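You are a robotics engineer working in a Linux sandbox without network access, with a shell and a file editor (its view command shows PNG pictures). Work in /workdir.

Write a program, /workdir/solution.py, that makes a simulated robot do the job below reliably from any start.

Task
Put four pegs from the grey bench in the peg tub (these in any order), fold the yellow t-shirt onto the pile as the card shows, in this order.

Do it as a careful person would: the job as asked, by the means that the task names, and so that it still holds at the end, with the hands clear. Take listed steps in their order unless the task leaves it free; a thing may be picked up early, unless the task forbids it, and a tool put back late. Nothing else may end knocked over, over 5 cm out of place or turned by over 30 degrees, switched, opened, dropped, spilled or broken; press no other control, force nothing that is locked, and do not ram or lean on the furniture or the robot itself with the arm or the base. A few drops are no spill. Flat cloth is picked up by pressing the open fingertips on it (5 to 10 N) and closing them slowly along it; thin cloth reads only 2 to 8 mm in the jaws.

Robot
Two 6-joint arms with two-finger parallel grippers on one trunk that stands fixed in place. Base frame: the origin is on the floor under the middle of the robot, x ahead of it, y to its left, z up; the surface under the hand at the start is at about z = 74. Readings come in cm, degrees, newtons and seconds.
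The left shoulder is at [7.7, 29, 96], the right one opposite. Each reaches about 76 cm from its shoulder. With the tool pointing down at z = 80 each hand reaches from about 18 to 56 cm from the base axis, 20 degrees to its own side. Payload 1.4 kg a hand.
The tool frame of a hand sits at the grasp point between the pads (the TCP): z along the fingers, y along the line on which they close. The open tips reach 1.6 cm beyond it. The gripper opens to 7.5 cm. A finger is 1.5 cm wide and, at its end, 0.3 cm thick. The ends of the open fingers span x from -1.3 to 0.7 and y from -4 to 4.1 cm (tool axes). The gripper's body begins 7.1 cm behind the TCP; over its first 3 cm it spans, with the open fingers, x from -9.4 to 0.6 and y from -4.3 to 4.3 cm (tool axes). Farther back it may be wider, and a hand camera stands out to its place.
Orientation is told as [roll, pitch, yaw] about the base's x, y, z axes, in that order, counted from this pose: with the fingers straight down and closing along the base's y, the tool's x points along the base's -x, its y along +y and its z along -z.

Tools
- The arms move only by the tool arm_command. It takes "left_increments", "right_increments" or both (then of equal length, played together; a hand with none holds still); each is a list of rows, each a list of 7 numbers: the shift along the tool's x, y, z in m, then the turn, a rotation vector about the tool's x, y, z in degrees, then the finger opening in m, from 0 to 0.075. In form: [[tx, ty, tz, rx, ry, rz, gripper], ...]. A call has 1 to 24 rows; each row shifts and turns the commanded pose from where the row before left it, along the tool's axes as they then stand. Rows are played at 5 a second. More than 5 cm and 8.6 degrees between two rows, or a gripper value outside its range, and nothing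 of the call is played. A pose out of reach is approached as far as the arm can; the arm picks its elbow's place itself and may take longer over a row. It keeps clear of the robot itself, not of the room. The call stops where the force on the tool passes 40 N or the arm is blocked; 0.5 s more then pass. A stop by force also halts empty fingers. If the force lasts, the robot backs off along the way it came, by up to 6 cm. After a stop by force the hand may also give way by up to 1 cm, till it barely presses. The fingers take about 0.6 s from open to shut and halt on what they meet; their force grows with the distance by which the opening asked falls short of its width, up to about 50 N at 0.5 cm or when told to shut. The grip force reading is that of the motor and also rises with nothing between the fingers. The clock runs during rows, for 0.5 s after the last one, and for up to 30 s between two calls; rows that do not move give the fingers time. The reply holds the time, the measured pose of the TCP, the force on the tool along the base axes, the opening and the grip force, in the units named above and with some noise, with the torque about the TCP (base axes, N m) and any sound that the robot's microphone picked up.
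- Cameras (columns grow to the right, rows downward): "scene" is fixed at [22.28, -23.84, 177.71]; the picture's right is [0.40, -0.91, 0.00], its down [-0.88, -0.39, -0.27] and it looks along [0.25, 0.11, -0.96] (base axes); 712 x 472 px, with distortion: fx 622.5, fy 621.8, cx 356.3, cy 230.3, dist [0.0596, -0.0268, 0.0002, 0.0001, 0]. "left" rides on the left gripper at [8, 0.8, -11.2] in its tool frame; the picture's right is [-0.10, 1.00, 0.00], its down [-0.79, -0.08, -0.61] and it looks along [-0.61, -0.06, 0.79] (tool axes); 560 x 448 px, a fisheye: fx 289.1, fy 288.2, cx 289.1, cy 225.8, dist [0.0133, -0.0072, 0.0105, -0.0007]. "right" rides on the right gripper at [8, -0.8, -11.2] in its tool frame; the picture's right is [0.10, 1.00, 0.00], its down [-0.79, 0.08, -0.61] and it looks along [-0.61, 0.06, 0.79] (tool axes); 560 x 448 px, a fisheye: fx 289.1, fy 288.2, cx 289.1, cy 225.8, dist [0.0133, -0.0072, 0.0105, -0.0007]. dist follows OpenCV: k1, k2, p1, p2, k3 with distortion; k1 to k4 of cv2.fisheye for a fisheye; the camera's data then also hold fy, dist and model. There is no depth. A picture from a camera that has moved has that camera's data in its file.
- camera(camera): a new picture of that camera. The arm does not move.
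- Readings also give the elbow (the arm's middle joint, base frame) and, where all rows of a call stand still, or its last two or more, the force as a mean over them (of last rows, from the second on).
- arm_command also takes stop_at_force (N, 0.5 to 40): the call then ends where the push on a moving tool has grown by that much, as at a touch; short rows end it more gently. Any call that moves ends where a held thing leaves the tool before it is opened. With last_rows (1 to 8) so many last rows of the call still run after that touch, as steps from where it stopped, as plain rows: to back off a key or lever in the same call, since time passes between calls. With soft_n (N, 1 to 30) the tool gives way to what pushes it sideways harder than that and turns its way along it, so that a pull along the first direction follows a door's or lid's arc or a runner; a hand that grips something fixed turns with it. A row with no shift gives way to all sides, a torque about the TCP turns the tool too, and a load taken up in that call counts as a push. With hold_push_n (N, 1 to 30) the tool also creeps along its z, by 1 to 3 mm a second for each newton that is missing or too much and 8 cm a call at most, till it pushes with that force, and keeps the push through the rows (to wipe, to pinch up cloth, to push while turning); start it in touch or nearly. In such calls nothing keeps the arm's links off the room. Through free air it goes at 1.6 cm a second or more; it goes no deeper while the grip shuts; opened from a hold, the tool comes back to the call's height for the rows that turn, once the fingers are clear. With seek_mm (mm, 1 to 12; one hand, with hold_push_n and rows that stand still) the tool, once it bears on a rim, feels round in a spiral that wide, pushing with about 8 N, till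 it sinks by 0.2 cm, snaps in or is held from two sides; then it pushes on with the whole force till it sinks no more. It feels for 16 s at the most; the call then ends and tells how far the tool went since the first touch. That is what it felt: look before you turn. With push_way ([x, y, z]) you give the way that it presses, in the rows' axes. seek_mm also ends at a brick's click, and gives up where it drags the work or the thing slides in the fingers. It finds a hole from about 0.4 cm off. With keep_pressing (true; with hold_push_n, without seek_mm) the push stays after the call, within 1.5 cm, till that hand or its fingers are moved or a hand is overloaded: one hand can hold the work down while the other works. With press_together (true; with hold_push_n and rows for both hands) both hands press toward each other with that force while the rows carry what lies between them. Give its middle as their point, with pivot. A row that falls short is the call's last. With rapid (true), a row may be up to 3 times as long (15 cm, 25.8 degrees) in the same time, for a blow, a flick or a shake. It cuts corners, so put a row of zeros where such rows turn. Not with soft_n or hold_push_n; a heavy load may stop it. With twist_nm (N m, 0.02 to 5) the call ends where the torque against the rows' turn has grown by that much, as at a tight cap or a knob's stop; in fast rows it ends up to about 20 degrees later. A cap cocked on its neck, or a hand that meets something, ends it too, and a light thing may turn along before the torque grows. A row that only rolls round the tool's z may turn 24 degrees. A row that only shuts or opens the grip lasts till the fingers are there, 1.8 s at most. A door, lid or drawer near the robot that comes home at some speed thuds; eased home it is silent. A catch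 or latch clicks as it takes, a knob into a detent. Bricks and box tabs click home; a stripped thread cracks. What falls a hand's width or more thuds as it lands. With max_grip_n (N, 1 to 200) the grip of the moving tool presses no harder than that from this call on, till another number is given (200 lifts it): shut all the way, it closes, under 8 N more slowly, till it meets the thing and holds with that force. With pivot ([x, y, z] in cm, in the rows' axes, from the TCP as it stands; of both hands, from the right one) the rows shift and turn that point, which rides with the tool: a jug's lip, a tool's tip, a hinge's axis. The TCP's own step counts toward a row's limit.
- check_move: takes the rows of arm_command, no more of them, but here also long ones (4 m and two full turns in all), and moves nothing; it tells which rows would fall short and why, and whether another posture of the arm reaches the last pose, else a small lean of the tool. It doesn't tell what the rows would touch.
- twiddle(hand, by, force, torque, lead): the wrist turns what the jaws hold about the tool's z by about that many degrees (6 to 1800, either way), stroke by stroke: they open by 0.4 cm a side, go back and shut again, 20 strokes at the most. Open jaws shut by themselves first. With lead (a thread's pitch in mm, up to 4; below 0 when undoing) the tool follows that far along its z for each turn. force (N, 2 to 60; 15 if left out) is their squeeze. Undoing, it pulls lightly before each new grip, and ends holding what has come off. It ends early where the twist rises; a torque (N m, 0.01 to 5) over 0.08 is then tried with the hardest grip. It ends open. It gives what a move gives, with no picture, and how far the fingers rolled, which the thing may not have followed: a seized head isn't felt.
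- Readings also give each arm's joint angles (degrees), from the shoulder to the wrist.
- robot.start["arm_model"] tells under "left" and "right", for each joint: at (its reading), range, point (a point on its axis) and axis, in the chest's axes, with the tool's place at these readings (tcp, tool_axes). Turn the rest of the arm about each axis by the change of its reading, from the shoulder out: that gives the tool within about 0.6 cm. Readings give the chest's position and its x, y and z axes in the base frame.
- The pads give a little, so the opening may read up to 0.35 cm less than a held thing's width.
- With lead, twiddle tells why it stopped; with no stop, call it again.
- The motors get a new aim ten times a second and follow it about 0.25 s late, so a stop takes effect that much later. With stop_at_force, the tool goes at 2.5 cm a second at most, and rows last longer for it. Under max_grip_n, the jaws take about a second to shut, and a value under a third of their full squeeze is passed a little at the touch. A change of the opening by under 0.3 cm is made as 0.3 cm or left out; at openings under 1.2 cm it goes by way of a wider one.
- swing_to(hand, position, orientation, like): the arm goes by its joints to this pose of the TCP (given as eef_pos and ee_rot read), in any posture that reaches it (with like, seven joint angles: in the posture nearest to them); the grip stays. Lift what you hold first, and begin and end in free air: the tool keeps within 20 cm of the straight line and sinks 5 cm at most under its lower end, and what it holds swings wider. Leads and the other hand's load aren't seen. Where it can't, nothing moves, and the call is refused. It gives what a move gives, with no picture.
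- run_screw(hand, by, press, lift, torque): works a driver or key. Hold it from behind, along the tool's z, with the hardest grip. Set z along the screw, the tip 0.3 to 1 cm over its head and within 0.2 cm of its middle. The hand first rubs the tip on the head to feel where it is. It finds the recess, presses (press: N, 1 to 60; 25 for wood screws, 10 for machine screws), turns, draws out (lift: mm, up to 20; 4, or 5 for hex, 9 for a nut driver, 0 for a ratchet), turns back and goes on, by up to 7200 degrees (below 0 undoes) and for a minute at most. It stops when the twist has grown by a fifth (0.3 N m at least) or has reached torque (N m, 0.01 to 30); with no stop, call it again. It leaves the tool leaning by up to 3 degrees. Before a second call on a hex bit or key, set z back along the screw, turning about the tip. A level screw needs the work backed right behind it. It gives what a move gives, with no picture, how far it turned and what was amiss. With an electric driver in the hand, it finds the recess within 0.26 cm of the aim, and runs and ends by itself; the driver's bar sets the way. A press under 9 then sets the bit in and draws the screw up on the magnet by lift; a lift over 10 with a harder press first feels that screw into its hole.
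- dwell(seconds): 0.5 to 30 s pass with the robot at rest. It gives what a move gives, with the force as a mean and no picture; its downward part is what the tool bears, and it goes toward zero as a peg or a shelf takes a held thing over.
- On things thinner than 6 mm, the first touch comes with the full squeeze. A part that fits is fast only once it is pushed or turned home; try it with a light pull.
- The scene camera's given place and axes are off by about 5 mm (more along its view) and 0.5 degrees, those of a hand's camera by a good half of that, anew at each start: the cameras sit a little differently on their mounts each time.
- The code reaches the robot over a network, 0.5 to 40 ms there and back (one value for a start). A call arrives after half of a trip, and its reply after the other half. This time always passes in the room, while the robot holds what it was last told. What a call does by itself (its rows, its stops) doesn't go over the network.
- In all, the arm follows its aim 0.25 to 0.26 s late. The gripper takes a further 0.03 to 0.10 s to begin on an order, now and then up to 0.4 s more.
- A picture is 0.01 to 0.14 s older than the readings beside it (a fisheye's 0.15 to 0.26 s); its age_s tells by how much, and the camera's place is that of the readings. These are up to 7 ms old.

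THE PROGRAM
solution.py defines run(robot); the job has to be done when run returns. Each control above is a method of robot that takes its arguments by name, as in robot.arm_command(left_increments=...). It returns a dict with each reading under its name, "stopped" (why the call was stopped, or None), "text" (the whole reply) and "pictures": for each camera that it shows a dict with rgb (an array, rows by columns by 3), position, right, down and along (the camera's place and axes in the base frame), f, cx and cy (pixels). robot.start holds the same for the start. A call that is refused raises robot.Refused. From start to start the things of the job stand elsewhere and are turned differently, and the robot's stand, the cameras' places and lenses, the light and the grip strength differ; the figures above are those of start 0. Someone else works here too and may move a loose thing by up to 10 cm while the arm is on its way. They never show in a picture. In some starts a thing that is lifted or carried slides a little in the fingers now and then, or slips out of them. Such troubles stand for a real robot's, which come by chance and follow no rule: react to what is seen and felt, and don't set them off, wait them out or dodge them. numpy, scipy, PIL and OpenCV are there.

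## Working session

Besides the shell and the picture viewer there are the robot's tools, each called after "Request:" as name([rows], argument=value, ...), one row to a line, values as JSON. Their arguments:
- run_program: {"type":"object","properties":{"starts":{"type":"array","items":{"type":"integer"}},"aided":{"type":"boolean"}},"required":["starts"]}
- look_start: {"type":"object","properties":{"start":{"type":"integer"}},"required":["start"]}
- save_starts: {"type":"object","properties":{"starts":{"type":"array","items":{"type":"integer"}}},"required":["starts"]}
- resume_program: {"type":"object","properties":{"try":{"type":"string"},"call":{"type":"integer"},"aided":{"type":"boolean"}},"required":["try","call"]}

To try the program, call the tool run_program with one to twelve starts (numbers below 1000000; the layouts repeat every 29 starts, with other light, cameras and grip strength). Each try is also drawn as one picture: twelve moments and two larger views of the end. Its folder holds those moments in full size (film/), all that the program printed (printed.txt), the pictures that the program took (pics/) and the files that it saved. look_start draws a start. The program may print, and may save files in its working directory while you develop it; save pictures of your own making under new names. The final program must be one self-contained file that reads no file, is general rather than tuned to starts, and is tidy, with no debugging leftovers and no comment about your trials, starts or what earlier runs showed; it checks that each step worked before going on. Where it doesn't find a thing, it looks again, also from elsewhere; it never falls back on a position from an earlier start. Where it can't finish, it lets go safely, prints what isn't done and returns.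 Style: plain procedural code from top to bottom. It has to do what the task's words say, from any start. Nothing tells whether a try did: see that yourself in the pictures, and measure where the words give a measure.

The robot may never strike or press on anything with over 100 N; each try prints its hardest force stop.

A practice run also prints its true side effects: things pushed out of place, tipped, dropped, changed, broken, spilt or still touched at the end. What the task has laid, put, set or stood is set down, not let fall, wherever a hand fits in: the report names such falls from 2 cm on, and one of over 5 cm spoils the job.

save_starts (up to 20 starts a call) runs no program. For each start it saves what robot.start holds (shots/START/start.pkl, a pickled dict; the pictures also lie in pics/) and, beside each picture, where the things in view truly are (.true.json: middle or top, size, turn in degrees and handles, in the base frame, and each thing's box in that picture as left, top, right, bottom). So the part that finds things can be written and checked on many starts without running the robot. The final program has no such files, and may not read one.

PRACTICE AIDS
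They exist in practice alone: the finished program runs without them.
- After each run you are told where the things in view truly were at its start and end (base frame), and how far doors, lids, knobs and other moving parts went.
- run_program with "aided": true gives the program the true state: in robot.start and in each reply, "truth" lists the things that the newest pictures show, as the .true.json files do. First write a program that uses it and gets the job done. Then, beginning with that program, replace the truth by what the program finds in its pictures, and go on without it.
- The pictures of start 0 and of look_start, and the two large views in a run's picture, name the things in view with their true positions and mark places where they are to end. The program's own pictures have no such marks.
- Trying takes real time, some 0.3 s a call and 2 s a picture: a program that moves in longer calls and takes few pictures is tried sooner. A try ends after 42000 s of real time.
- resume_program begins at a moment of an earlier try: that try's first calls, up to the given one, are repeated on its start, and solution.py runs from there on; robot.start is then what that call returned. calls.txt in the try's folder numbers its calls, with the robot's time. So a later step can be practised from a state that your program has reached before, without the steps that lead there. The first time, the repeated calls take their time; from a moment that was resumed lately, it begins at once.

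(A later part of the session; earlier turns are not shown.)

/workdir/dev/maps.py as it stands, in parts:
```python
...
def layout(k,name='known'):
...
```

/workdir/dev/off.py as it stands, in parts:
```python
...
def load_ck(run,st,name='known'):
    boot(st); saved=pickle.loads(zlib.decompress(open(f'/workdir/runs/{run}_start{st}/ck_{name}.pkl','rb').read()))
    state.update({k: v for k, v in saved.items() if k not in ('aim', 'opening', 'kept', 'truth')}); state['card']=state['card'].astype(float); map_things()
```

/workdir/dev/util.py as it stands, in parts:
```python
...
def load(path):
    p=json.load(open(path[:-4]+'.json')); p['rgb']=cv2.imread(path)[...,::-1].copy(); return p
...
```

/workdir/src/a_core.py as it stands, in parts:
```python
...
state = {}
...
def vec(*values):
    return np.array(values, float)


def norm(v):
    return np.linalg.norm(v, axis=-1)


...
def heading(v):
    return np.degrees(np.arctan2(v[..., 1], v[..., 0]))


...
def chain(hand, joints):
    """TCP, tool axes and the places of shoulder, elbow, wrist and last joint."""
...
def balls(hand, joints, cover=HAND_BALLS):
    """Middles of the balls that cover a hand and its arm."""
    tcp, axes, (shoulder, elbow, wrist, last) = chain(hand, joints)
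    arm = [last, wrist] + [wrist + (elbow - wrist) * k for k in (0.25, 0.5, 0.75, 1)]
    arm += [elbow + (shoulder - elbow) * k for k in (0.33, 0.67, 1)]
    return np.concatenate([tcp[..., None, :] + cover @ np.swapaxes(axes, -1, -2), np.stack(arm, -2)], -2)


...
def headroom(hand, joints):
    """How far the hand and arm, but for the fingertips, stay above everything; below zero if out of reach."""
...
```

View /workdir/tmp/s.png

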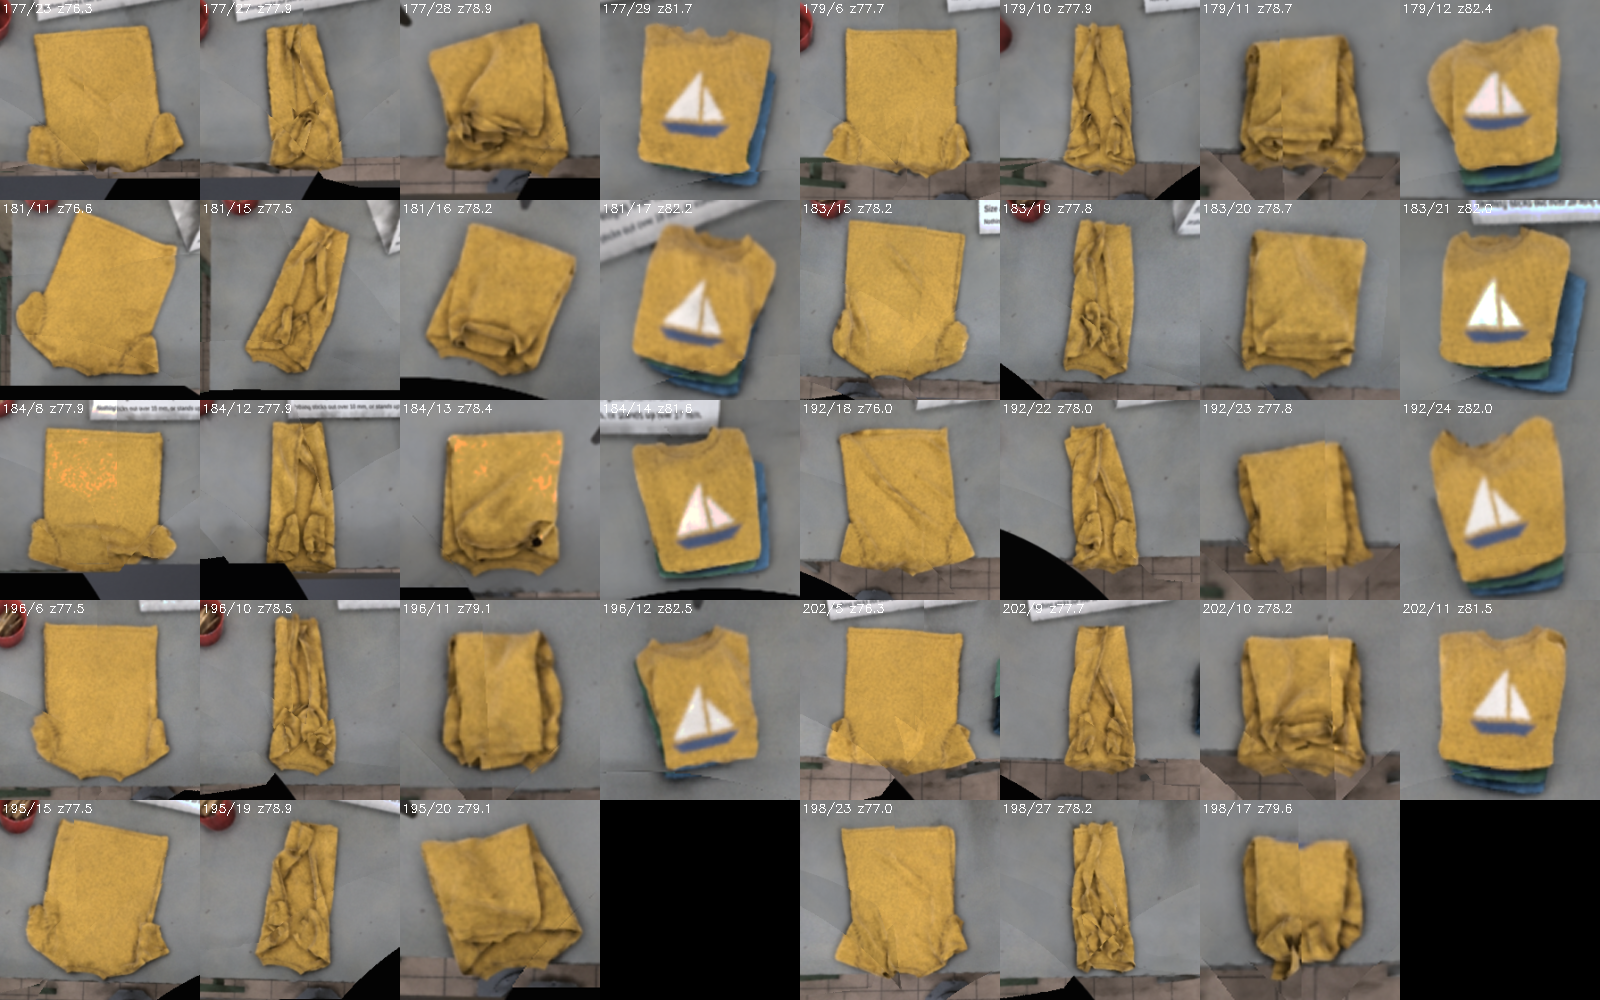

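```bash
cd /workdir; cat dev/r5.py dev/r4.py dev/ed.py; python3 dev/stk.py 036 181 196 177 184 | cut -c1-200
```

```text
from r4 import *
np.set_printoptions(precision=1,suppress=True,linewidth=200)
class Done(Exception): pass
OUT=[]
def nop(*a,**k): pass
for n in ('park','travel','move','press','rise','tell'): setattr(off,n,nop)
off.lag=lambda h:np.zeros(3)
rl=off.log
def lg(*a):
    global last
    if a[0]=='dragged': last=state['pile']+np.r_[a[3]*.9,0,0,0]; last[2]+=np.clip(wrap(G[1]-last[2]),-16,16); OUT.append('D'+a[1][0])
    if a[0]=='pushed':
        OUT.append(f'P{a[1][0]}{a[3]:.0f}:{norm(a[4][:2]):.0f}')
        n=unit(a[3]-a[4][2]/2); s=a[4][:2]; a[4][:2]=(s@n)*n+(s-(s@n)*n)*R.uniform(0.45,1)+R.normal(0,.5,2); a[4][2]+=R.normal(0,.3*norm(s))
    if a[0]=='dock': G[:]=a[1],a[2]; OUT.append(f'dock{a[1].round()}{a[2]}')
R=np.random.default_rng(1); G=[0,0]; off.log=lg
off.seek=lambda *a:last
def ss():
    state['shirt']=covered(placed(rect(22,18),state['pile'][:2],state['pile'][2])); return state['pile'].copy()
off.see_stack=ss
for k in map(int,sys.argv[1:]):
    t=time.time(); OUT[:]=[k]
    try:
        hem,collar=prep(k); m,tr=plan_hem_lay(); P=hold_points(m,tr,26)
        OUT+=[hem.round(),state['tub'].round(),'lay',gap({h:postures(h,P[h],0*P[h][:,0]+wrap(tr,180),-.7) for h in HANDS}).min().round(),'home',state['pile'][:3].round()]
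        draw=np.clip(max(24.5-(hem+38.4*unit(collar))[0], LENGTH-4-brink_from(hem,collar)),0,9)
        fold=hem+(20-draw)*unit(collar); state['shirt']=covered(placed(rect(22,19)+(11,0),fold,collar))
        f=f'/workdir/tmp/dock{k}.pkl'
        if not os.path.exists(f): fetch_pile(fold,collar); pickle.dump(state['pile'],open(f,'wb'))
        OUT+=["|"]
        for rep in range(int(os.environ.get("R",6))):
            state['pile']=pickle.load(open(f,'rb')); ss(); n=len(OUT)
            try: push_pile_home(np.zeros(5)); OUT[n:]=[len(OUT)-n,(state['pile']-state['pile_home'])[:3].round().astype(int)]
            except Trouble: OUT+=['FAIL',(state['pile']-state['pile_home'])[:3].round()]
    except Trouble as e: OUT+=[e,state['pile'][:3].round()]
    print(*OUT,round(time.time()-t),flush=True)
from maps import *
import off
QUIET[0]=1
def slide(goals,costs):
    room = np.minimum(state["free_of_tub"], -depth(state["shirt"]))[cell(np.linspace(state["tub"], goals, 12, axis=1))]
    clear = room.min(1) > min(room[0, 0], TUB_RADIUS + 1) - 1
    options = [(costs[k] + 0.1 * far, hand, goals[k]) for k in np.flatnonzero(clear) for hand in HANDS for far in [max(norm(place - BASE[hand][:2]) for place in (goals[k], state["tub"]))] if far < 71]
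    for _, hand, goal in sorted(options, key=lambda option: option[0])[:40]:
        if plan_slide(hand, goal) is not None: state['tub']=goal; map_things(); return
    raise Trouble('no way')
off.slide_tub=slide
def prep(k):
    layout(k); state['pile_home']=state['pile'].copy()
    state['spread']=hem,collar=plan_spread(); clear_tub_from(work_area(hem,collar)); state['heap']=0; map_things(); return hem,collar
if __name__=='__main__':
  np.set_printoptions(precision=1,suppress=True,linewidth=200)
  for k in map(int,sys.argv[1:]):
    hem,collar=prep(k)
    m,tr=plan_hem_lay(); P=hold_points(m,tr,26)
    print(k,hem,collar,state['tub'])
    for h in HANDS:
        for mg in (0.3,-.7):
            J=postures(h,P[h],0*P[h][:,0]+wrap(tr,180),mg); print(h,mg,P[h][-1],norm(P[h][-1,:2]-BASE[h][:2]).round(),np.isnan(J[:,0])*1)
    draw=np.clip(max(24.5-(hem+38.4*unit(collar))[0], LENGTH-4-brink_from(hem,collar)),0,9)
    fold=hem+(20-draw)*unit(collar); state['shirt']=covered(placed(rect(22,19)+(11,0),fold,collar)); print('fold',fold)
    for a in (-20,0,20,40):
        print(a); 
        for x in range(62,30,-4): print(x,''.join('#' if plan_turn(fold,collar,BENCH,np.r_[x,y,a,21,17.3]) else '.' for y in range(-4,-42,-4)))
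def sub(f,*pairs):
    if isinstance(pairs[0],str): pairs=[pairs]
    f='/workdir/'+f; s=open(f).read()
    for a,b in pairs:
        assert s.count(a)==1,(f,a,s.count(a)); s=s.replace(a,b)
    open(f,'w').write(s)
def cut(f,a,b,new):
    f='/workdir/'+f; s=open(f).read(); i=s.index(a); j=s.index(b,i+1) if b else len(s); open(f,'w').write(s[:i]+new+s[j:])
== 181
    603:865/4226 dock [46.0,-23.8] -10.0 39.6
    607:877/4236 dragged right [33.8,-40.7] [9.3,13.0] [-0.7,-0.2,0.1]
  slid g[42.6, -28.3] -13 blue[-0.1 -1.2] -2
    618:888/4249 dragged right [42.2,-28.3] [4.9,5.9] [-0.9,-0.7,0.5]
  slid g[46.1, -23.6] -13 blue[-0.2 -1.2] -3
    638:920/4444 laid [0.3,0.1,0.2] [0.2,-0.2,0.2] 0.6 0.5
  stack g[46.1, -23.6] -13 blue[-0.2 -1.2] -3 c[-0.5 -0.2] N[11.2 -0.2]z78.3 top82.2 [11.5  8. ] [-10.2   8.4] [-10.4  -7.9] [  9.6 -10.3]
    649:936/4499 off [0.3,-0.6,-3.0,0.5,1.4] True
== 196
    482:786/2749 dock [45.5,-31.8] 15.0 35.6
    486:795/2759 dragged right [41.8,-66.4] [1.7,15.9] [-0.9,-1.8,1.0]
  slid g[42.6, -52.1] 14 blue[ 0.1 -0.2] -2
    494:805/2771 dragged right [43.1,-52.0] [1.9,15.9] [-0.8,-1.4,0.8]
  slid g[43.7, -37.8] 14 blue[ 0.1 -0.4] -3
    514:835/3002 laid [-0.0,-0.1,0.6] [-0.1,0.0,0.1] 0.6 0.3
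  stack g[43.7, -37.9] 14 blue[ 0.1 -0.3] -3 c[-1.9 -0.1] N[ 9.1 -0.4]z78.3 top82.5 [  7.4 -10. ] [8.7 7.6] [-10.9   7.9] [-12.6  -5.7]
    525:852/3054 off [-1.5,-0.8,-3.7,-0.9,0.1] True
    528:861/3095 pushed right [24.5,46.9,99.6,37.1,111.7,-80.3] 286.4 [-2.8,-13.7,0.9,0.0,0.0] [-0.5,0.1,-0.3]
  stack g[45.8, -49.7] 15 blue[ 0.3 -0.2] -2 c[-1.9 -0.1] N[ 9.1 -0.4]z78.3 top82.5 [ 7.4 -9.9] [8.7 7.6] [-10.8   7.9] [-12.5  -5.8]
    536:871/3104 pile now [46.0,-49.1,21.2,21.2,17.4]
    539:878/3136 STOP stopped in row 11 (right hand): the force on the tool passed its limit at 40 N (the readings are from after the stop); the commanded pose is now the mea
== 177
    1076:1754/6748 dock [44.8,-26.0] -5.0 26.3
    1080:1763/6757 dragged right [46.4,-50.3] [-1.1,16.0] [0.9,-1.5,0.8]
  slid g[46.0, -36.2] -5 blue[ 0.3 -3.7] -6
    1088:1772/6768 dragged right [46.0,-35.5] [-1.5,11.3] [-0.1,-1.2,0.6]
  slid g[44.4, -26.5] -6 blue[ 0.3 -3.7] -6
    1107:1802/6954 laid [0.9,-0.5,1.0] [0.4,-0.2,0.2] 0.6 0.5
  stack g[44.3, -26.3] -5 blue[ 0.3 -3.8] -6 c[ 0.1 -0.1] N[12.6  0.5]z77.8 top81.7 [11.8  9.9] [-10.2   8.4] [-10.3  -8.5] [ 11.2 -10.7]
    1120:1820/7009 off [-0.0,0.2,-1.9,0.6,1.6] True
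    1123:1828/7047 pushed right [35.6,68.1,57.0,69.6,106.6,-47.5] 261.7 [0.4,-14.0,-3.5,0.0,0.0] [0.0,0.2,-0.2]
  stack g[42.9, -40.0] -12 blue[ 0.6 -1.2] 0 c[ 0.1 -0.1] N[12.6  0.5]z77.7 top81.7 [11.7  9.9] [-10.2   8.5] [-10.3  -8.5] [ 11.2 -10.6]
    1131:1837/7057 pile now [41.9,-39.2,-11.3,21.4,18.0]
    1134:1845/7093 pushed right [22.9,48.7,96.4,47.6,108.0,-53.7] 257.1 [3.1,-10.8,-1.6,0.0,0.0] [-0.0,0.1,-0.1]
  stack g[41.9, -49.7] -16 blue[ 0.5 -0.9] 0 c[ 0.2 -0.2] N[12.6  0.4]z77.7 top81.7 [11.9  9.8] [-10.1   8.4] [-10.3  -8.6] [ 11.2 -10.7]
    1142:1854/7103 pile now [41.8,-48.9,-16.5,21.4,18.0]
    1145:1861/7122 pushed right [-58.9,66.1,61.0,68.1,73.9,45.4] 73.5 [1.5,1.5,-0.0,0.0,0.0] [-0.1,-0.5,-0.2]
  stack g[42.8, -47.4] -20 blue[ 0.4 -0.7] 0 c[ 0.2 -0.2] N[12.5  0.5]z77.7 top81.7 [11.6  9.9] [-10.3   8.3] [-10.2  -8.7] [ 11.2 -10.6]
    1153:1870/7132 pile now [42.8,-47.0,-19.1,21.4,18.0]
    1156:1877/7153 pushed right [10.2,51.1,91.4,48.7,109.1,-58.8] 246.2 [0.6,-3.6,-4.7,0.0,0.0] [0.3,-0.1,0.2]
  stack g[42.3, -50.8] -26 blue[ 0.  -0.1] 0 c[ 0.2 -0.1] N[12.6  0.4]z77.7 top81.7 [11.9  9.7] [-10.    8.5] [-10.3  -8.5] [ 11.2 -10.8]
    1164:1886/7163 pile now [42.5,-50.2,-26.1,21.4,18.0]
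    1167:1893/7181 pushed right [-61.4,60.1,73.2,59.8,72.2,52.7] 67.7 [2.4,1.7,3.9,0.0,0.0] [0.1,-0.4,0.0]
  stack g[43.6, -48.3] -26 blue[ 0.1 -0. ] 1 c[ 0.2 -0.1] N[12.7  0.5]z77.7 top81.7 [11.8  9.9] [-10.1   8.4] [-10.2  -8.7] [ 11.3 -10.6]
    1175:1902/7191 pile now [43.7,-47.8,-24.6,21.4,18.0]
    1178:1909/7211 pushed right [7.8,56.9,79.6,55.7,108.4,-55.6] 242.2 [0.1,-2.4,-3.2,0.0,0.0] [0.2,-0.1,0.2]
== 184
    545:840/3312 dock [42.8,-32.0] 5.0 38.6
    550:852/3323 dragged right [52.1,-55.9] [-5.8,14.9] [1.8,-1.4,0.8]
  slid g[48.1, -42.7] 5 blue[ 0.1 -0.6] -3
    556:858/3330 STOP stopped in row 4 (right hand): the force on the tool passed its limit at 40 N (the readings are from after the stop); the commanded pose is now the meas
    560:863/3337 dragged right [48.2,-42.3] [-6.3,11.9] [1.6,-1.2,0.6]
  slid g[43.1, -32.0] 6 blue[ 1.  -3.3] -2
    579:892/3617 laid [0.2,-0.1,0.2] [0.2,-0.1,0.3] 0.4 0.5
  stack g[43.1, -32.0] 6 blue[ 1.  -3.3] -2 c[ 0.7 -0.2] N[12.1  1. ]z76.8 top81.6 [13.1 -8.3] [10.9 10.1] [-10.    6.9] [-9.4 -8.5]
    590:913/3726 off [0.6,-0.4,6.2,0.8,0.7] True
    603:936/3942 laid [0.0,0.1,-0.0] [0.1,-0.1,0.1] 0.5 0.5
```

```bash
cd /workdir; tail -22 runs/036_start196/log.txt | cut -c1-200; cat dev/maps.py; cat > tmp/q.py <<'E'
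import sys; sys.path.insert(0,'dev')
from maps import *
np.set_printoptions(precision=1,suppress=True,linewidth=200)
load_ck('036',196,'pile')
j=vec(-27.5,33.8,131.5,-28.9,106.4,16.5)
t,a,p=chain('right',j); print(t,a,p,balls('right',j)[:9],headroom('right',j))
E
python3 tmp/q.py; tail -5 runs/036_start196/calls.txt
```

```text
514:835/3002 laid [-0.0,-0.1,0.6] [-0.1,0.0,0.1] 0.6 0.3
525:852/3054 seen 12 area 298 0.2 82.5
525:852/3054 stack ('gree', [43.7, -37.9, 77.1], -76.0, None, None) ('blue', [43.9, -38.2, 75.0], -79.0, None, None) ('t-sh', [41.9, -38.5, 80.0], None, 82.5, [[53.3, -45.8, 78.8], [50.3, -28.4, 78.6]
525:852/3054 neat [20.0,17.5] 0.6 85.0
525:852/3054 off [-1.5,-0.8,-3.7,-0.9,0.1] True
525:852/3054 checkpoint pile
528:861/3095 pushed right [24.5,46.9,99.6,37.1,111.7,-80.3] 286.4 [-2.8,-13.7,0.9,0.0,0.0] [-0.5,0.1,-0.3]
536:871/3104 seen 13 area 272 0.2 82.5
536:871/3104 stack ('gree', [45.8, -49.7, 77.1], -75.0, None, None) ('blue', [46.1, -49.8, 75.0], -77.0, None, None) ('t-sh', [44.0, -50.3, 80.0], None, 82.5, [[55.5, -57.4, 78.8], [52.2, -40.1, 78.6]
536:871/3104 pile now [46.0,-49.1,21.2,21.2,17.4]
539:878/3136 STOP stopped in row 11 (right hand): the force on the tool passed its limit at 40 N (the readings are from after the stop); the commanded pose is now the measured one [] [-27.5,33.8,131.5
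539:878/3136 Traceback (most recent call last):
  File "solution.py", line 2051, in run
    push_pile_home(off)
    ~~~~~~~~~~~~~~^^^^^
  File "solution.py", line 2015, in push_pile_home
    move({hand: shifted(hand, way[1:], -UP * min(lag(hand)[2], 0))}, step=2, rest=1)
    ~~~~^^^^^^^^^^^^^^^^^^^^^^^^^^^^^^^^^^^^^^^^^^^^^^^^^^^^^^^^^^^^^^^^^^^^^^^^^^^^
  File "solution.py", line 340, in move
    raise Trouble(reply["stopped"] or "a move fell short")
<run_path>.Trouble: stopped in row 11 (right hand): the force on the tool passed its limit at 40 N (the readings are from after the stop); the commanded pose is now the measured one

from off import *
def layout(k,name='known'):
    st=87+k
    run=[r for r in ('029','028','027') if os.path.exists(f'/workdir/runs/{r}_start{st}/ck_{name}.pkl')][0]
    load_ck(run,st,name)
    f=f'/workdir/tmp/card{k}.pkl'
    if not os.path.exists(f):
        import off
        c,q=[a.astype(np.float32) for a in pickle.load(open(f'/workdir/tmp/mos{k}.pkl','rb'))]
        real=off.mosaic; off.mosaic=lambda v,z:(c,q); old=state['bench']; learn_bench(None); off.mosaic=real
        pickle.dump((state['card'].astype(np.float16),(state['bench']|old)&(state['card']==0)),open(f,'wb'))
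    card,state['bench']=pickle.load(open(f,'rb')); state['card']=card.astype(float); state['home']=state['tub']; map_things()
def picture(k):
    im=np.zeros(GRID_X.shape+(3,),np.uint8); im[state['bench']]=110; im[state['card']>0]=220; im[state['shirt']]=(200,160,40)
    im[(state['obstacles']<0)&(state['card']==0)]=(40,140,80); im[norm(GRID-state['tub'])<TUB_RADIUS]=(200,30,30); im[on_plate(GRID)]=(30,30,90)
    for h in HANDS: im[abs(norm(GRID-BASE[h][:2])-64)<.25]=(0,255,255)
    cv2.putText(im,str(k),(120,90),0,1.6,(255,255,255),3)
    return im
def poly(im,P,col,closed=True): cv2.polylines(im,[px(P)],closed,col,3)
def rect(a,b): return np.array([[a,b],[a,-b],[-a,-b],[-a,b]])/2
if __name__=='__main__':
    ims=[]
    for k in range(29):
        layout(k); ims.append(picture(k)[30:450,60:])
    save(ims,5,scale=.52)
[ 41.6 -52.5  75.7] [[-0.4  0.8  0.5]
 [ 0.5  0.6 -0.6]
 [-0.7 -0.  -0.7]] [array([  7.8, -30.9,  96. ]), array([ 20.8, -37.7, 117.9]), array([ 31.5, -43.3,  95.8]), array([ 36. , -45.6,  90.4])] [[ 42.8 -50.   78.8]
 [ 39.  -53.2  78.8]
 [ 42.7 -49.9  87.3]
 [ 38.9 -53.1  87.3]
 [ 40.1 -46.7  83. ]
 [ 36.2 -49.8  83. ]
 [ 32.7 -41.6  77.8]
 [ 34.6 -43.9  81.5]
 [ 37.6 -47.6  87.9]] -1.9836023517140973
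539 877.6 s arm_command
540 878.8 s arm_command
541 879.7 s arm_command
542 880.6 s arm_command
543 881.6 s arm_command
```

View /workdir/runs/036_start196/film.png

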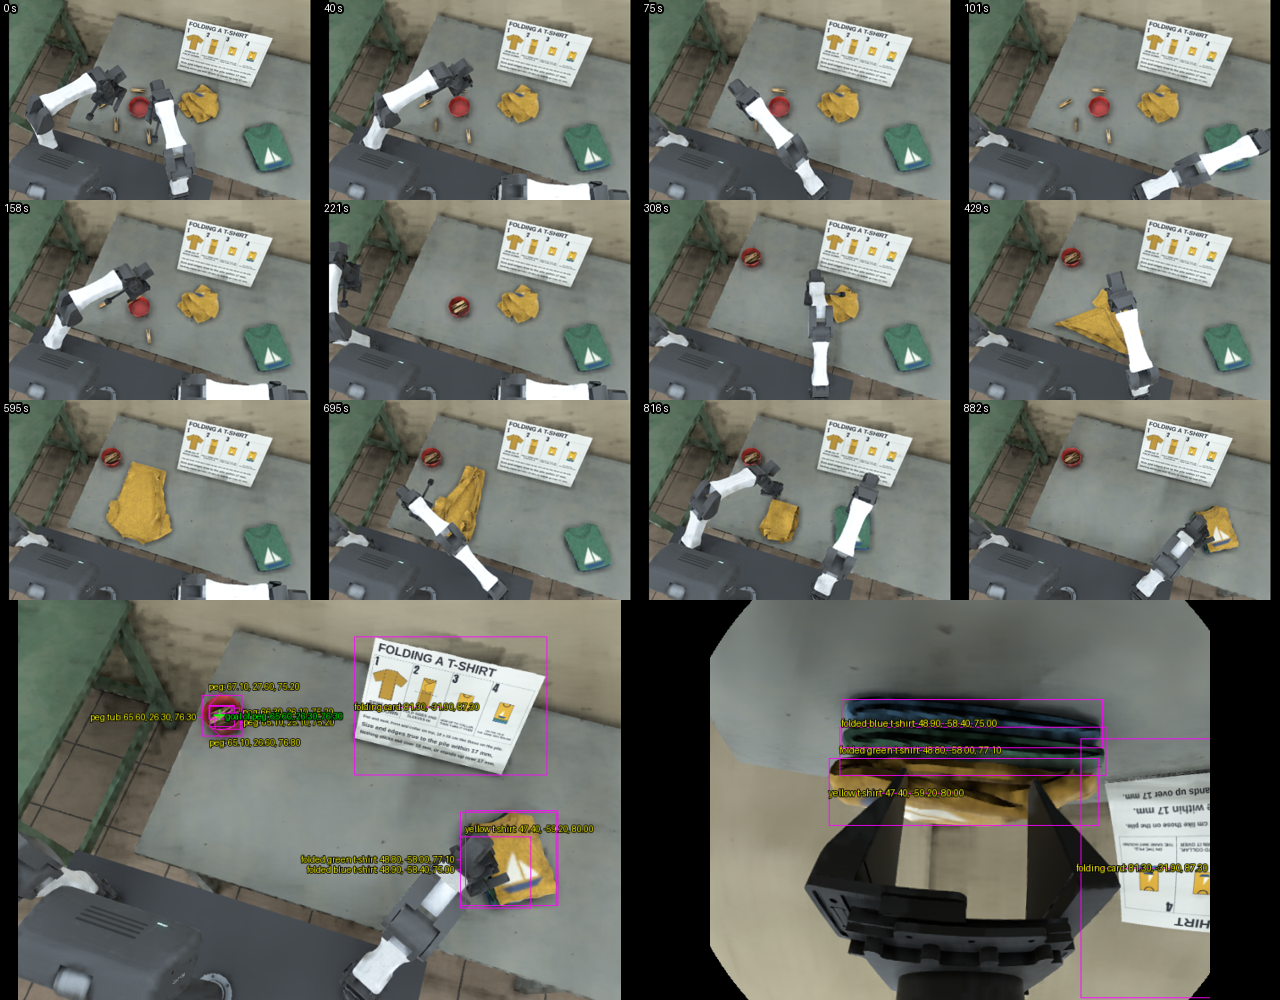

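```bash
cd /workdir; cat > tmp/q.py <<'E'
import sys; sys.path.insert(0,'dev')
from maps import *
np.set_printoptions(precision=0,suppress=True,linewidth=200)
for k in range(29):
    layout(k); f=f'tmp/dock{k}.pkl'; d=pickle.load(open(f,'rb'))[:3] if os.path.exists(f) else None
    h=state['pile'][:3]
    print(k,h,d,'' if d is None else (round(float(norm(h[:2]-d[:2]))),round(float(heading(h[:2]-d[:2])+90))))
E
python3 tmp/q.py; python3 dev/maps.py
```

```text
0 [ 63. -70. -17.] [ 44. -31.   5.] (43, 26)
1 [ 48. -72. -22.] [ 43. -30.   0.] (42, 7)
2 [ 49. -62. -11.] [ 45. -33.  10.] (29, 8)
3 [ 46. -50. -22.] [ 44. -26.  -5.] (24, 5)
4 [  7. -68. -47.] None 
5 [ 48. -60. -15.] [ 46. -31.   5.] (29, 5)
6 [ 53. -43. -17.] [ 49. -30.  -5.] (14, 17)
7 [ 33. -41.   0.] [ 42.  -1. -10.] (41, -13)
8 [ 46. -53. -15.] [ 44. -28.   0.] (25, 5)
9 [ 41. -59.  -4.] [ 44. -26.  -5.] (33, -5)
10 [ 51. -56. -15.] [ 41. -32.   5.] (25, 23)
11 [ 45. -48.  32.] [ 46. -33.  20.] (14, -6)
12 [ 57. -57.  -3.] [ 45. -31.  15.] (28, 26)
13 [ 50. -49.  27.] [ 46. -35.  20.] (14, 20)
14 [ 43. -48.   7.] [ 43. -34.   0.] (14, -2)
15 [ 64. -57.  16.] [ 50. -33.  30.] (29, 30)
16 [  3. -68. -42.] None 
17 [ 55. -59.  36.] [ 47. -32.  20.] (28, 17)
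18 [ 51. -55.  -4.] [ 46. -30.  10.] (25, 11)
19 [ 44. -64. -16.] [ 44. -35.   0.] (29, 1)
20 [ 53. -45.  19.] [ 47. -32.  25.] (13, 24)
21 [ 41. -76. -29.] [ 43. -33.   0.] (43, -2)
22 [ 41. -67.  34.] [ 45. -38.  15.] (29, -7)
23 [ 39. -56.   7.] [ 44. -28. -10.] (29, -10)
24 [ 55. -51. -25.] [ 46. -24.  -5.] (28, 18)
25 [ 47. -50.  22.] [ 45. -22.   5.] (27, 4)
26 [ 52. -58.  -8.] [ 45. -31.  10.] (27, 14)
27 [  3. -70. -40.] None 
28 [ 47. -30.  -4.] [ 47. -30.  -4.] (0, 90)
```

View /workdir/tmp/s.png

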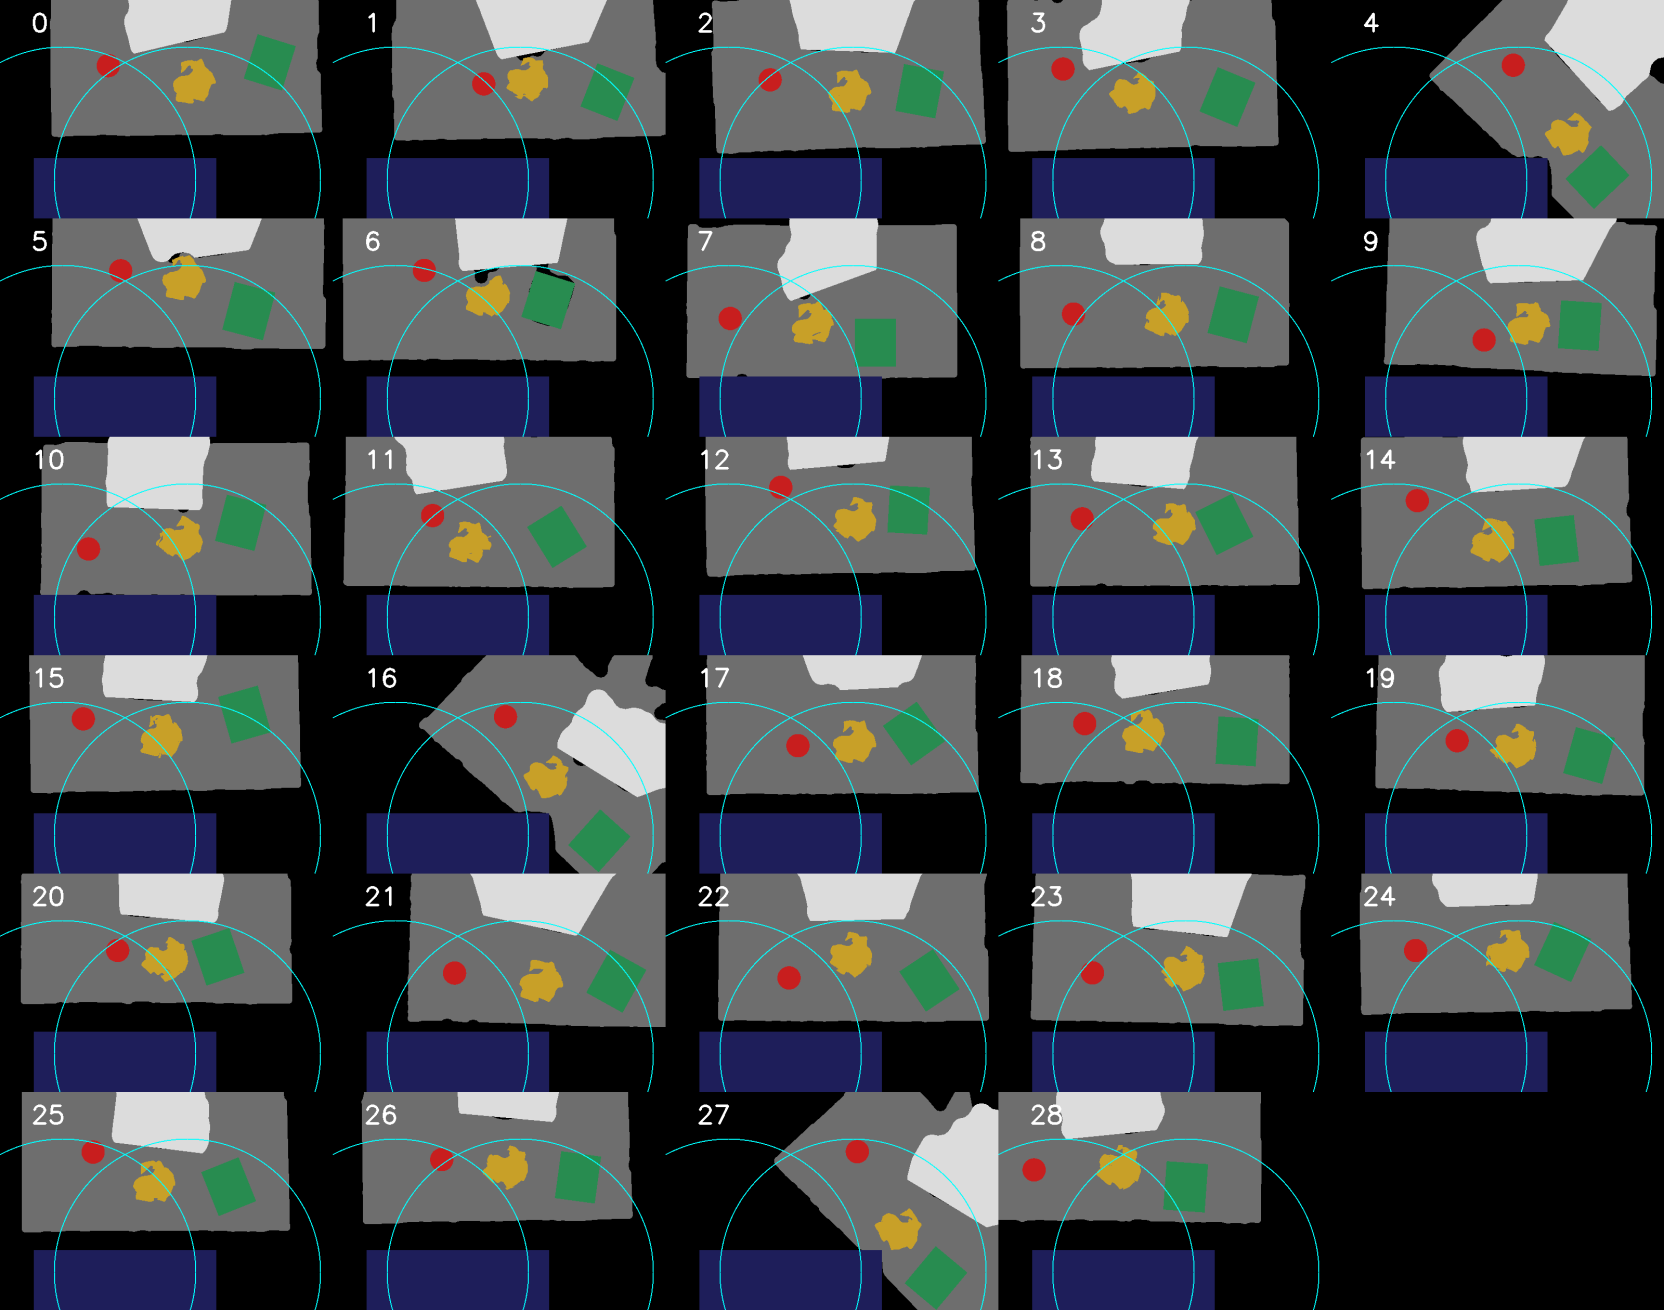

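```bash
cd /workdir; tail -32 runs/036_start184/log.txt | cut -c1-170; grep -h "packet" runs/036_start184/log.txt | cut -c1-100; cat dev/fake.py
```

```text
574:880/3385 press [-0.1,0.3,0.3,0.5,16.5] [0.0,0.4,0.7,0.6,5.0]
575:882/3409 shut 0.5 0.5
579:892/3617 laid [0.2,-0.1,0.2] [0.2,-0.1,0.3] 0.4 0.5
590:913/3726 seen 14 area 348 0.3 81.6
590:913/3726 stack ('gree', [43.1, -32.0, 77.1], -84.0, None, None) ('blue', [44.4, -35.2, 75.0], -86.0, None, None) ('t-sh', [43.8, -32.1, 79.6], None, 81.6, [[57.0, -38
590:913/3726 neat [21.4,18.4] 0.3 88.8
590:913/3726 off [0.6,-0.4,6.2,0.8,0.7] True
597:924/3736 shifts [0.2,0.8,0.0] [0.0,-0.8,0.0]
599:927/3761 press [0.3,-0.2,0.7,0.7,7.8] [0.1,0.0,0.6,0.4,16.2]
600:928/3795 shut 0.5 0.5
603:936/3942 laid [0.0,0.1,-0.0] [0.1,-0.1,0.1] 0.5 0.5
608:946/3985 Traceback (most recent call last):
  File "solution.py", line 2048, in run
    off = put_on_pile(fold, collar)
  File "solution.py", line 1957, in put_on_pile
    off = see_stack() - state["pile"]
          ~~~~~~~~~^^
  File "solution.py", line 1933, in see_stack
    see_shirt(state["pile_top"] + 1.5)
    ~~~~~~~~~^^^^^^^^^^^^^^^^^^^^^^^^^
  File "solution.py", line 1065, in see_shirt
    views += itertools.islice(views_of(nearest_hand(targets[-1]), targets[-1], stands), 1)
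  File "solution.py", line 786, in views_of
    yield look_from(hand, joints)
          ~~~~~~~~~^^^^^^^^^^^^^^
  File "solution.py", line 651, in look_from
    travel({hand: joints}, opening=0, rest=2)
    ~~~~~~^^^^^^^^^^^^^^^^^^^^^^^^^^^^^^^^^^^
  File "solution.py", line 430, in travel
    raise Trouble("there is no clear way for the hands")
<run_path>.Trouble: there is no clear way for the hands

545:840/3312 packet [41.8,4.4] 183.0 [[-8.2,-8.2,-8.8,-9.2,-9.5,-9.8,-9.5,4.8],[9.5,9.2,8.5,8.0,8.0,
"""Dry run of solution.py against a kinematic stand-in with a painted bench, to catch coding errors."""
import sys,os,pickle,importlib.util,numpy as np,cv2
sys.path.insert(0,'/workdir/dev')
import util
from scipy.spatial.transform import Rotation as Rot
spec=importlib.util.spec_from_file_location('sol','/workdir/solution.py'); S=importlib.util.module_from_spec(spec); spec.loader.exec_module(S)
D=np.diag([-1.,1,-1]); G=S.GRID
HALF=[(0,15.5),(27,15.5),(26,19),(34,24),(41,15.5),(44,5),(42,0)]; TEE=np.array(HALF+[(a,-b) for a,b in HALF[-2::-1]],float)
def poly(im,P,col):
    r,c=S.cell(P); cv2.fillPoly(im,[np.stack([c,r],1)],col)
def rect(a,b): return np.array([[a,b],[a,-b],[-a,-b],[-a,b]])/2
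class Fake:
    class Refused(Exception): pass
    def __init__(s,i):
        s.start=pickle.load(open(f'/workdir/shots/{i}/start.pkl','rb')); T=util.truth(i); s.start['truth']=T; s.r=dict(s.start); s.t=0
        s.P={h:[np.array(s.r[h+'_eef_pos']),Rot.from_euler('xyz',s.r[h+'_ee_rot'],degrees=True).as_matrix()@D] for h in S.HANDS}
        s.mount={h:((s.start['pictures'][h]['position']-p)@R,R.T@S.frame_of(s.start['pictures'][h])) for h,(p,R) in s.P.items()}
        s.bench,s.card,s.pile,c=pickle.load(open(f'/workdir/tmp/map{i}.pkl','rb'))
        s.pegs=[[np.array(t['centre'][:2]),t['yaw']] for t in T if t['name']=='peg']; s.tub=np.array([t for t in T if t['name']=='peg tub'][0]['centre'][:2])
        s.shirt=S.placed(np.array([[10,2],[4,10],[-8,8],[-10,-5],[2,-11.]]),c,0); s.held={}; s.from_={}; s.mask=None; s.on=None; s.n=0; s.print=None
        p=s.start['pictures']['left']; u,v=np.meshgrid(np.arange(560),np.arange(448)); s.rays={}
        for h in S.HANDS:
            p=s.start['pictures'][h]; a=(u-p['cx'])/p['f']; b=(v-p['cy'])/p['fy']; d=np.hypot(a,b)+1e-9; t=d.copy()
            for _ in range(4): t=d/np.polyval([*p['dist'][::-1],1],t*t)
            s.rays[h]=np.stack([np.sin(t)*a/d,np.sin(t)*b/d,np.cos(t)],-1)
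    def reply(s):
        for h,(p,R) in s.P.items():
            q=p.copy(); q[2]=max(q[2],(77.5 if S.norm(p[:2]-s.pile[0])<10 else 74)+S.tip_drop(R,3.5))
            if len(s.held)==2:
                d=p-s.P[S.OTHER[h]][0]; q-=d/S.norm(d)*max(0,S.norm(d)-s.span)*0.4
            s.r[h+'_eef_pos']=list(map(float,q.round(2))); s.r[h+'_ee_rot']=list(map(float,Rot.from_matrix(R@D).as_euler('xyz',degrees=True)))
        s.r['time']=round(s.t,1); s.r['text']=''; s.r['stopped']=None; return dict(s.r)
    def arm_command(s,**k):
        let=[]; took=[]
        for h in S.HANDS:
            rows=k.get(h+'_increments')
            if rows is None: continue
            assert 1<=len(rows)<=24; m=3 if k.get('rapid') else 1
            for r in rows:
                assert np.linalg.norm(r[:3])<=0.05*m and np.linalg.norm(r[3:6])<=8.6*m and 0<=r[6]<=0.075,r
                p,R=s.P[h]; s.P[h]=[p+R@np.array(r[:3])*100,R@Rot.from_rotvec(r[3:6],degrees=True).as_matrix()]
                q,Q=s.P[h]
                if max(p[2],q[2])<80.5 and S.norm(p[:2]-s.pile[0])<(13 if s.on else 6) and r[6]>0.07 and q[2]<p[2]+.5:
                    s.pile=[s.pile[0]+0.9*(q-p)[:2],s.pile[1]+0.8*S.wrap(S.heading(Q[:,1])-S.heading(R[:,1]))]
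            p=s.P[h][0]; n=len(rows)
            if r[6]==0 and h not in s.held and p[2]<81 and s.r[h+'_width']>0:
                near=[k for k,g in enumerate(s.pegs) if S.norm(g[0]-p[:2])<3]
                if near: s.pegs.pop(near[0]); s.held[h]=('peg',1.6)
                elif S.norm(s.tub-p[:2])<7: s.held[h]=('tub',.3,s.tub-p[:2])
                else: s.held[h]=('cloth',.3); s.span=25 if s.n>=3 else 44; s.from_[h]=p[:2].copy()
            if r[6]>0 and h in s.held:
                what=s.held.pop(h)
                if what[0]=='tub': s.tub=p[:2]+what[2]
                if what[0]=='cloth': let.append(p[:2]); took.append(s.from_[h])
            s.r[h+'_width']=s.held[h][1] if h in s.held else r[6]*100
            if len(rows)>5: s.way=s.P[h][0][:2]-s.last if hasattr(s,'last') else np.array([1.,0]); s.last=s.P[h][0][:2]
        if let and s.mask is not None:
            a,b=np.mean(took,0),np.mean(let,0)
            if S.norm(b-s.pile[0])<12 and len(let)==2: s.on=(0.8,-0.5); s.mask[:]=False
            else:
                u=(b-a)/S.norm(b-a); m=(a+b)/2+u*((1.2 if a[0]>52 else -0.5) if len(let)==1 else 0); d=(G-m)@u
                part=s.mask&(d<0)&(abs((G-a)@np.array([-u[1],u[0]]))<17)
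                s.mask=S.closed((s.mask&~part)|part[S.cell(G-2*d[...,None]*u)],1)
        elif let:
            s.n+=1+(s.n==1); m=np.mean(let,0); a=S.heading(-s.way); s.print=None
            if len(let)==2: a=S.heading(let[0]-let[1])+90; a+=180*((S.unit(a)[0]>0)==(s.n>3))
            s.shirt=S.placed({1:np.array([[-2,0],[20,6],[46,0],[20,-6.]]),3:np.array([[-2,23],[4,15.5],[34,15.5],[34,-15.5],[4,-15.5],[-2,-23.]])}.get(s.n,TEE-(1.5,0)),m,a)
            if 0: s.print=S.placed(rect(3,10)+(11,0),m,a)
            if s.n>3 and len(let)==2:
                im=np.zeros(G.shape[:2],np.uint8); poly(im,s.shirt,1); s.mask=im>0
            if s.n>3 and abs(S.unit(a)[0])<.5: s.shirt=S.placed(rect(22,31)+(9.5,0),m,a)
        s.t+=n*0.2+0.5; return s.reply()
    def camera(s,camera):
        h=camera.replace('scene','left'); p,R=s.P[h]; pos=p+R@s.mount[h][0]; F=R@s.mount[h][1]; w=s.rays[h]@F.T; out=None
        for z in (74,75,76.2,77.5,79):
            im=np.zeros(G.shape[:2]+(3,),np.uint8)
            if z==74:
                im[:]=(130,105,90); im[s.bench]=125; im[s.card>0]=215
                if s.mask is None: poly(im,s.shirt,(190,150,50))
                else: im[s.mask]=(190,150,50)
                if s.print is not None: poly(im,s.print,(70,90,150))
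            if z==75:
                for c,a in s.pegs: poly(im,S.placed(rect(7.4,1.6),c,a),(190,155,120))
            if z==76.2: im[S.norm(G-s.tub)<5.6]=(160,35,30)
            if z==77.5: poly(im,S.placed(rect(22,18),*s.pile[:2]),(60,115,90)); poly(im,S.placed(rect(6,6)-(4,0),*s.pile[:2]),(200,200,200))
            if z==79 and s.on: poly(im,S.placed(rect(22,18)+s.on,*s.pile[:2]),(190,150,50))
            P=pos+w*((z-pos[2])/np.minimum(w[...,2],-1e-3))[...,None]
            v=cv2.remap(im,((75-P[...,1])*4).astype(np.float32),((100-P[...,0])*4).astype(np.float32),cv2.INTER_NEAREST)
            out=v if out is None else np.where(v.any(-1)[...,None],v,out)
        return {'pictures':{h:dict(s.start['pictures'][h],rgb=out,position=pos,right=F[:,0],down=F[:,1],along=F[:,2])},'truth':s.start['truth']}
    def swing_to(s,hand,position,orientation,like):
        s.P[hand]=[np.array(position),Rot.from_euler('xyz',orientation,degrees=True).as_matrix()@D]; return s.reply()
    def dwell(s,seconds): s.t+=seconds; return s.reply()
if __name__=='__main__':
    i=sys.argv[1]; os.makedirs(f'/workdir/tmp/f{i}',exist_ok=True); os.chdir(f'/workdir/tmp/f{i}'); open('log.txt','w')
    f=Fake(int(i)); S.run(f); print(i,round(f.t))
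```

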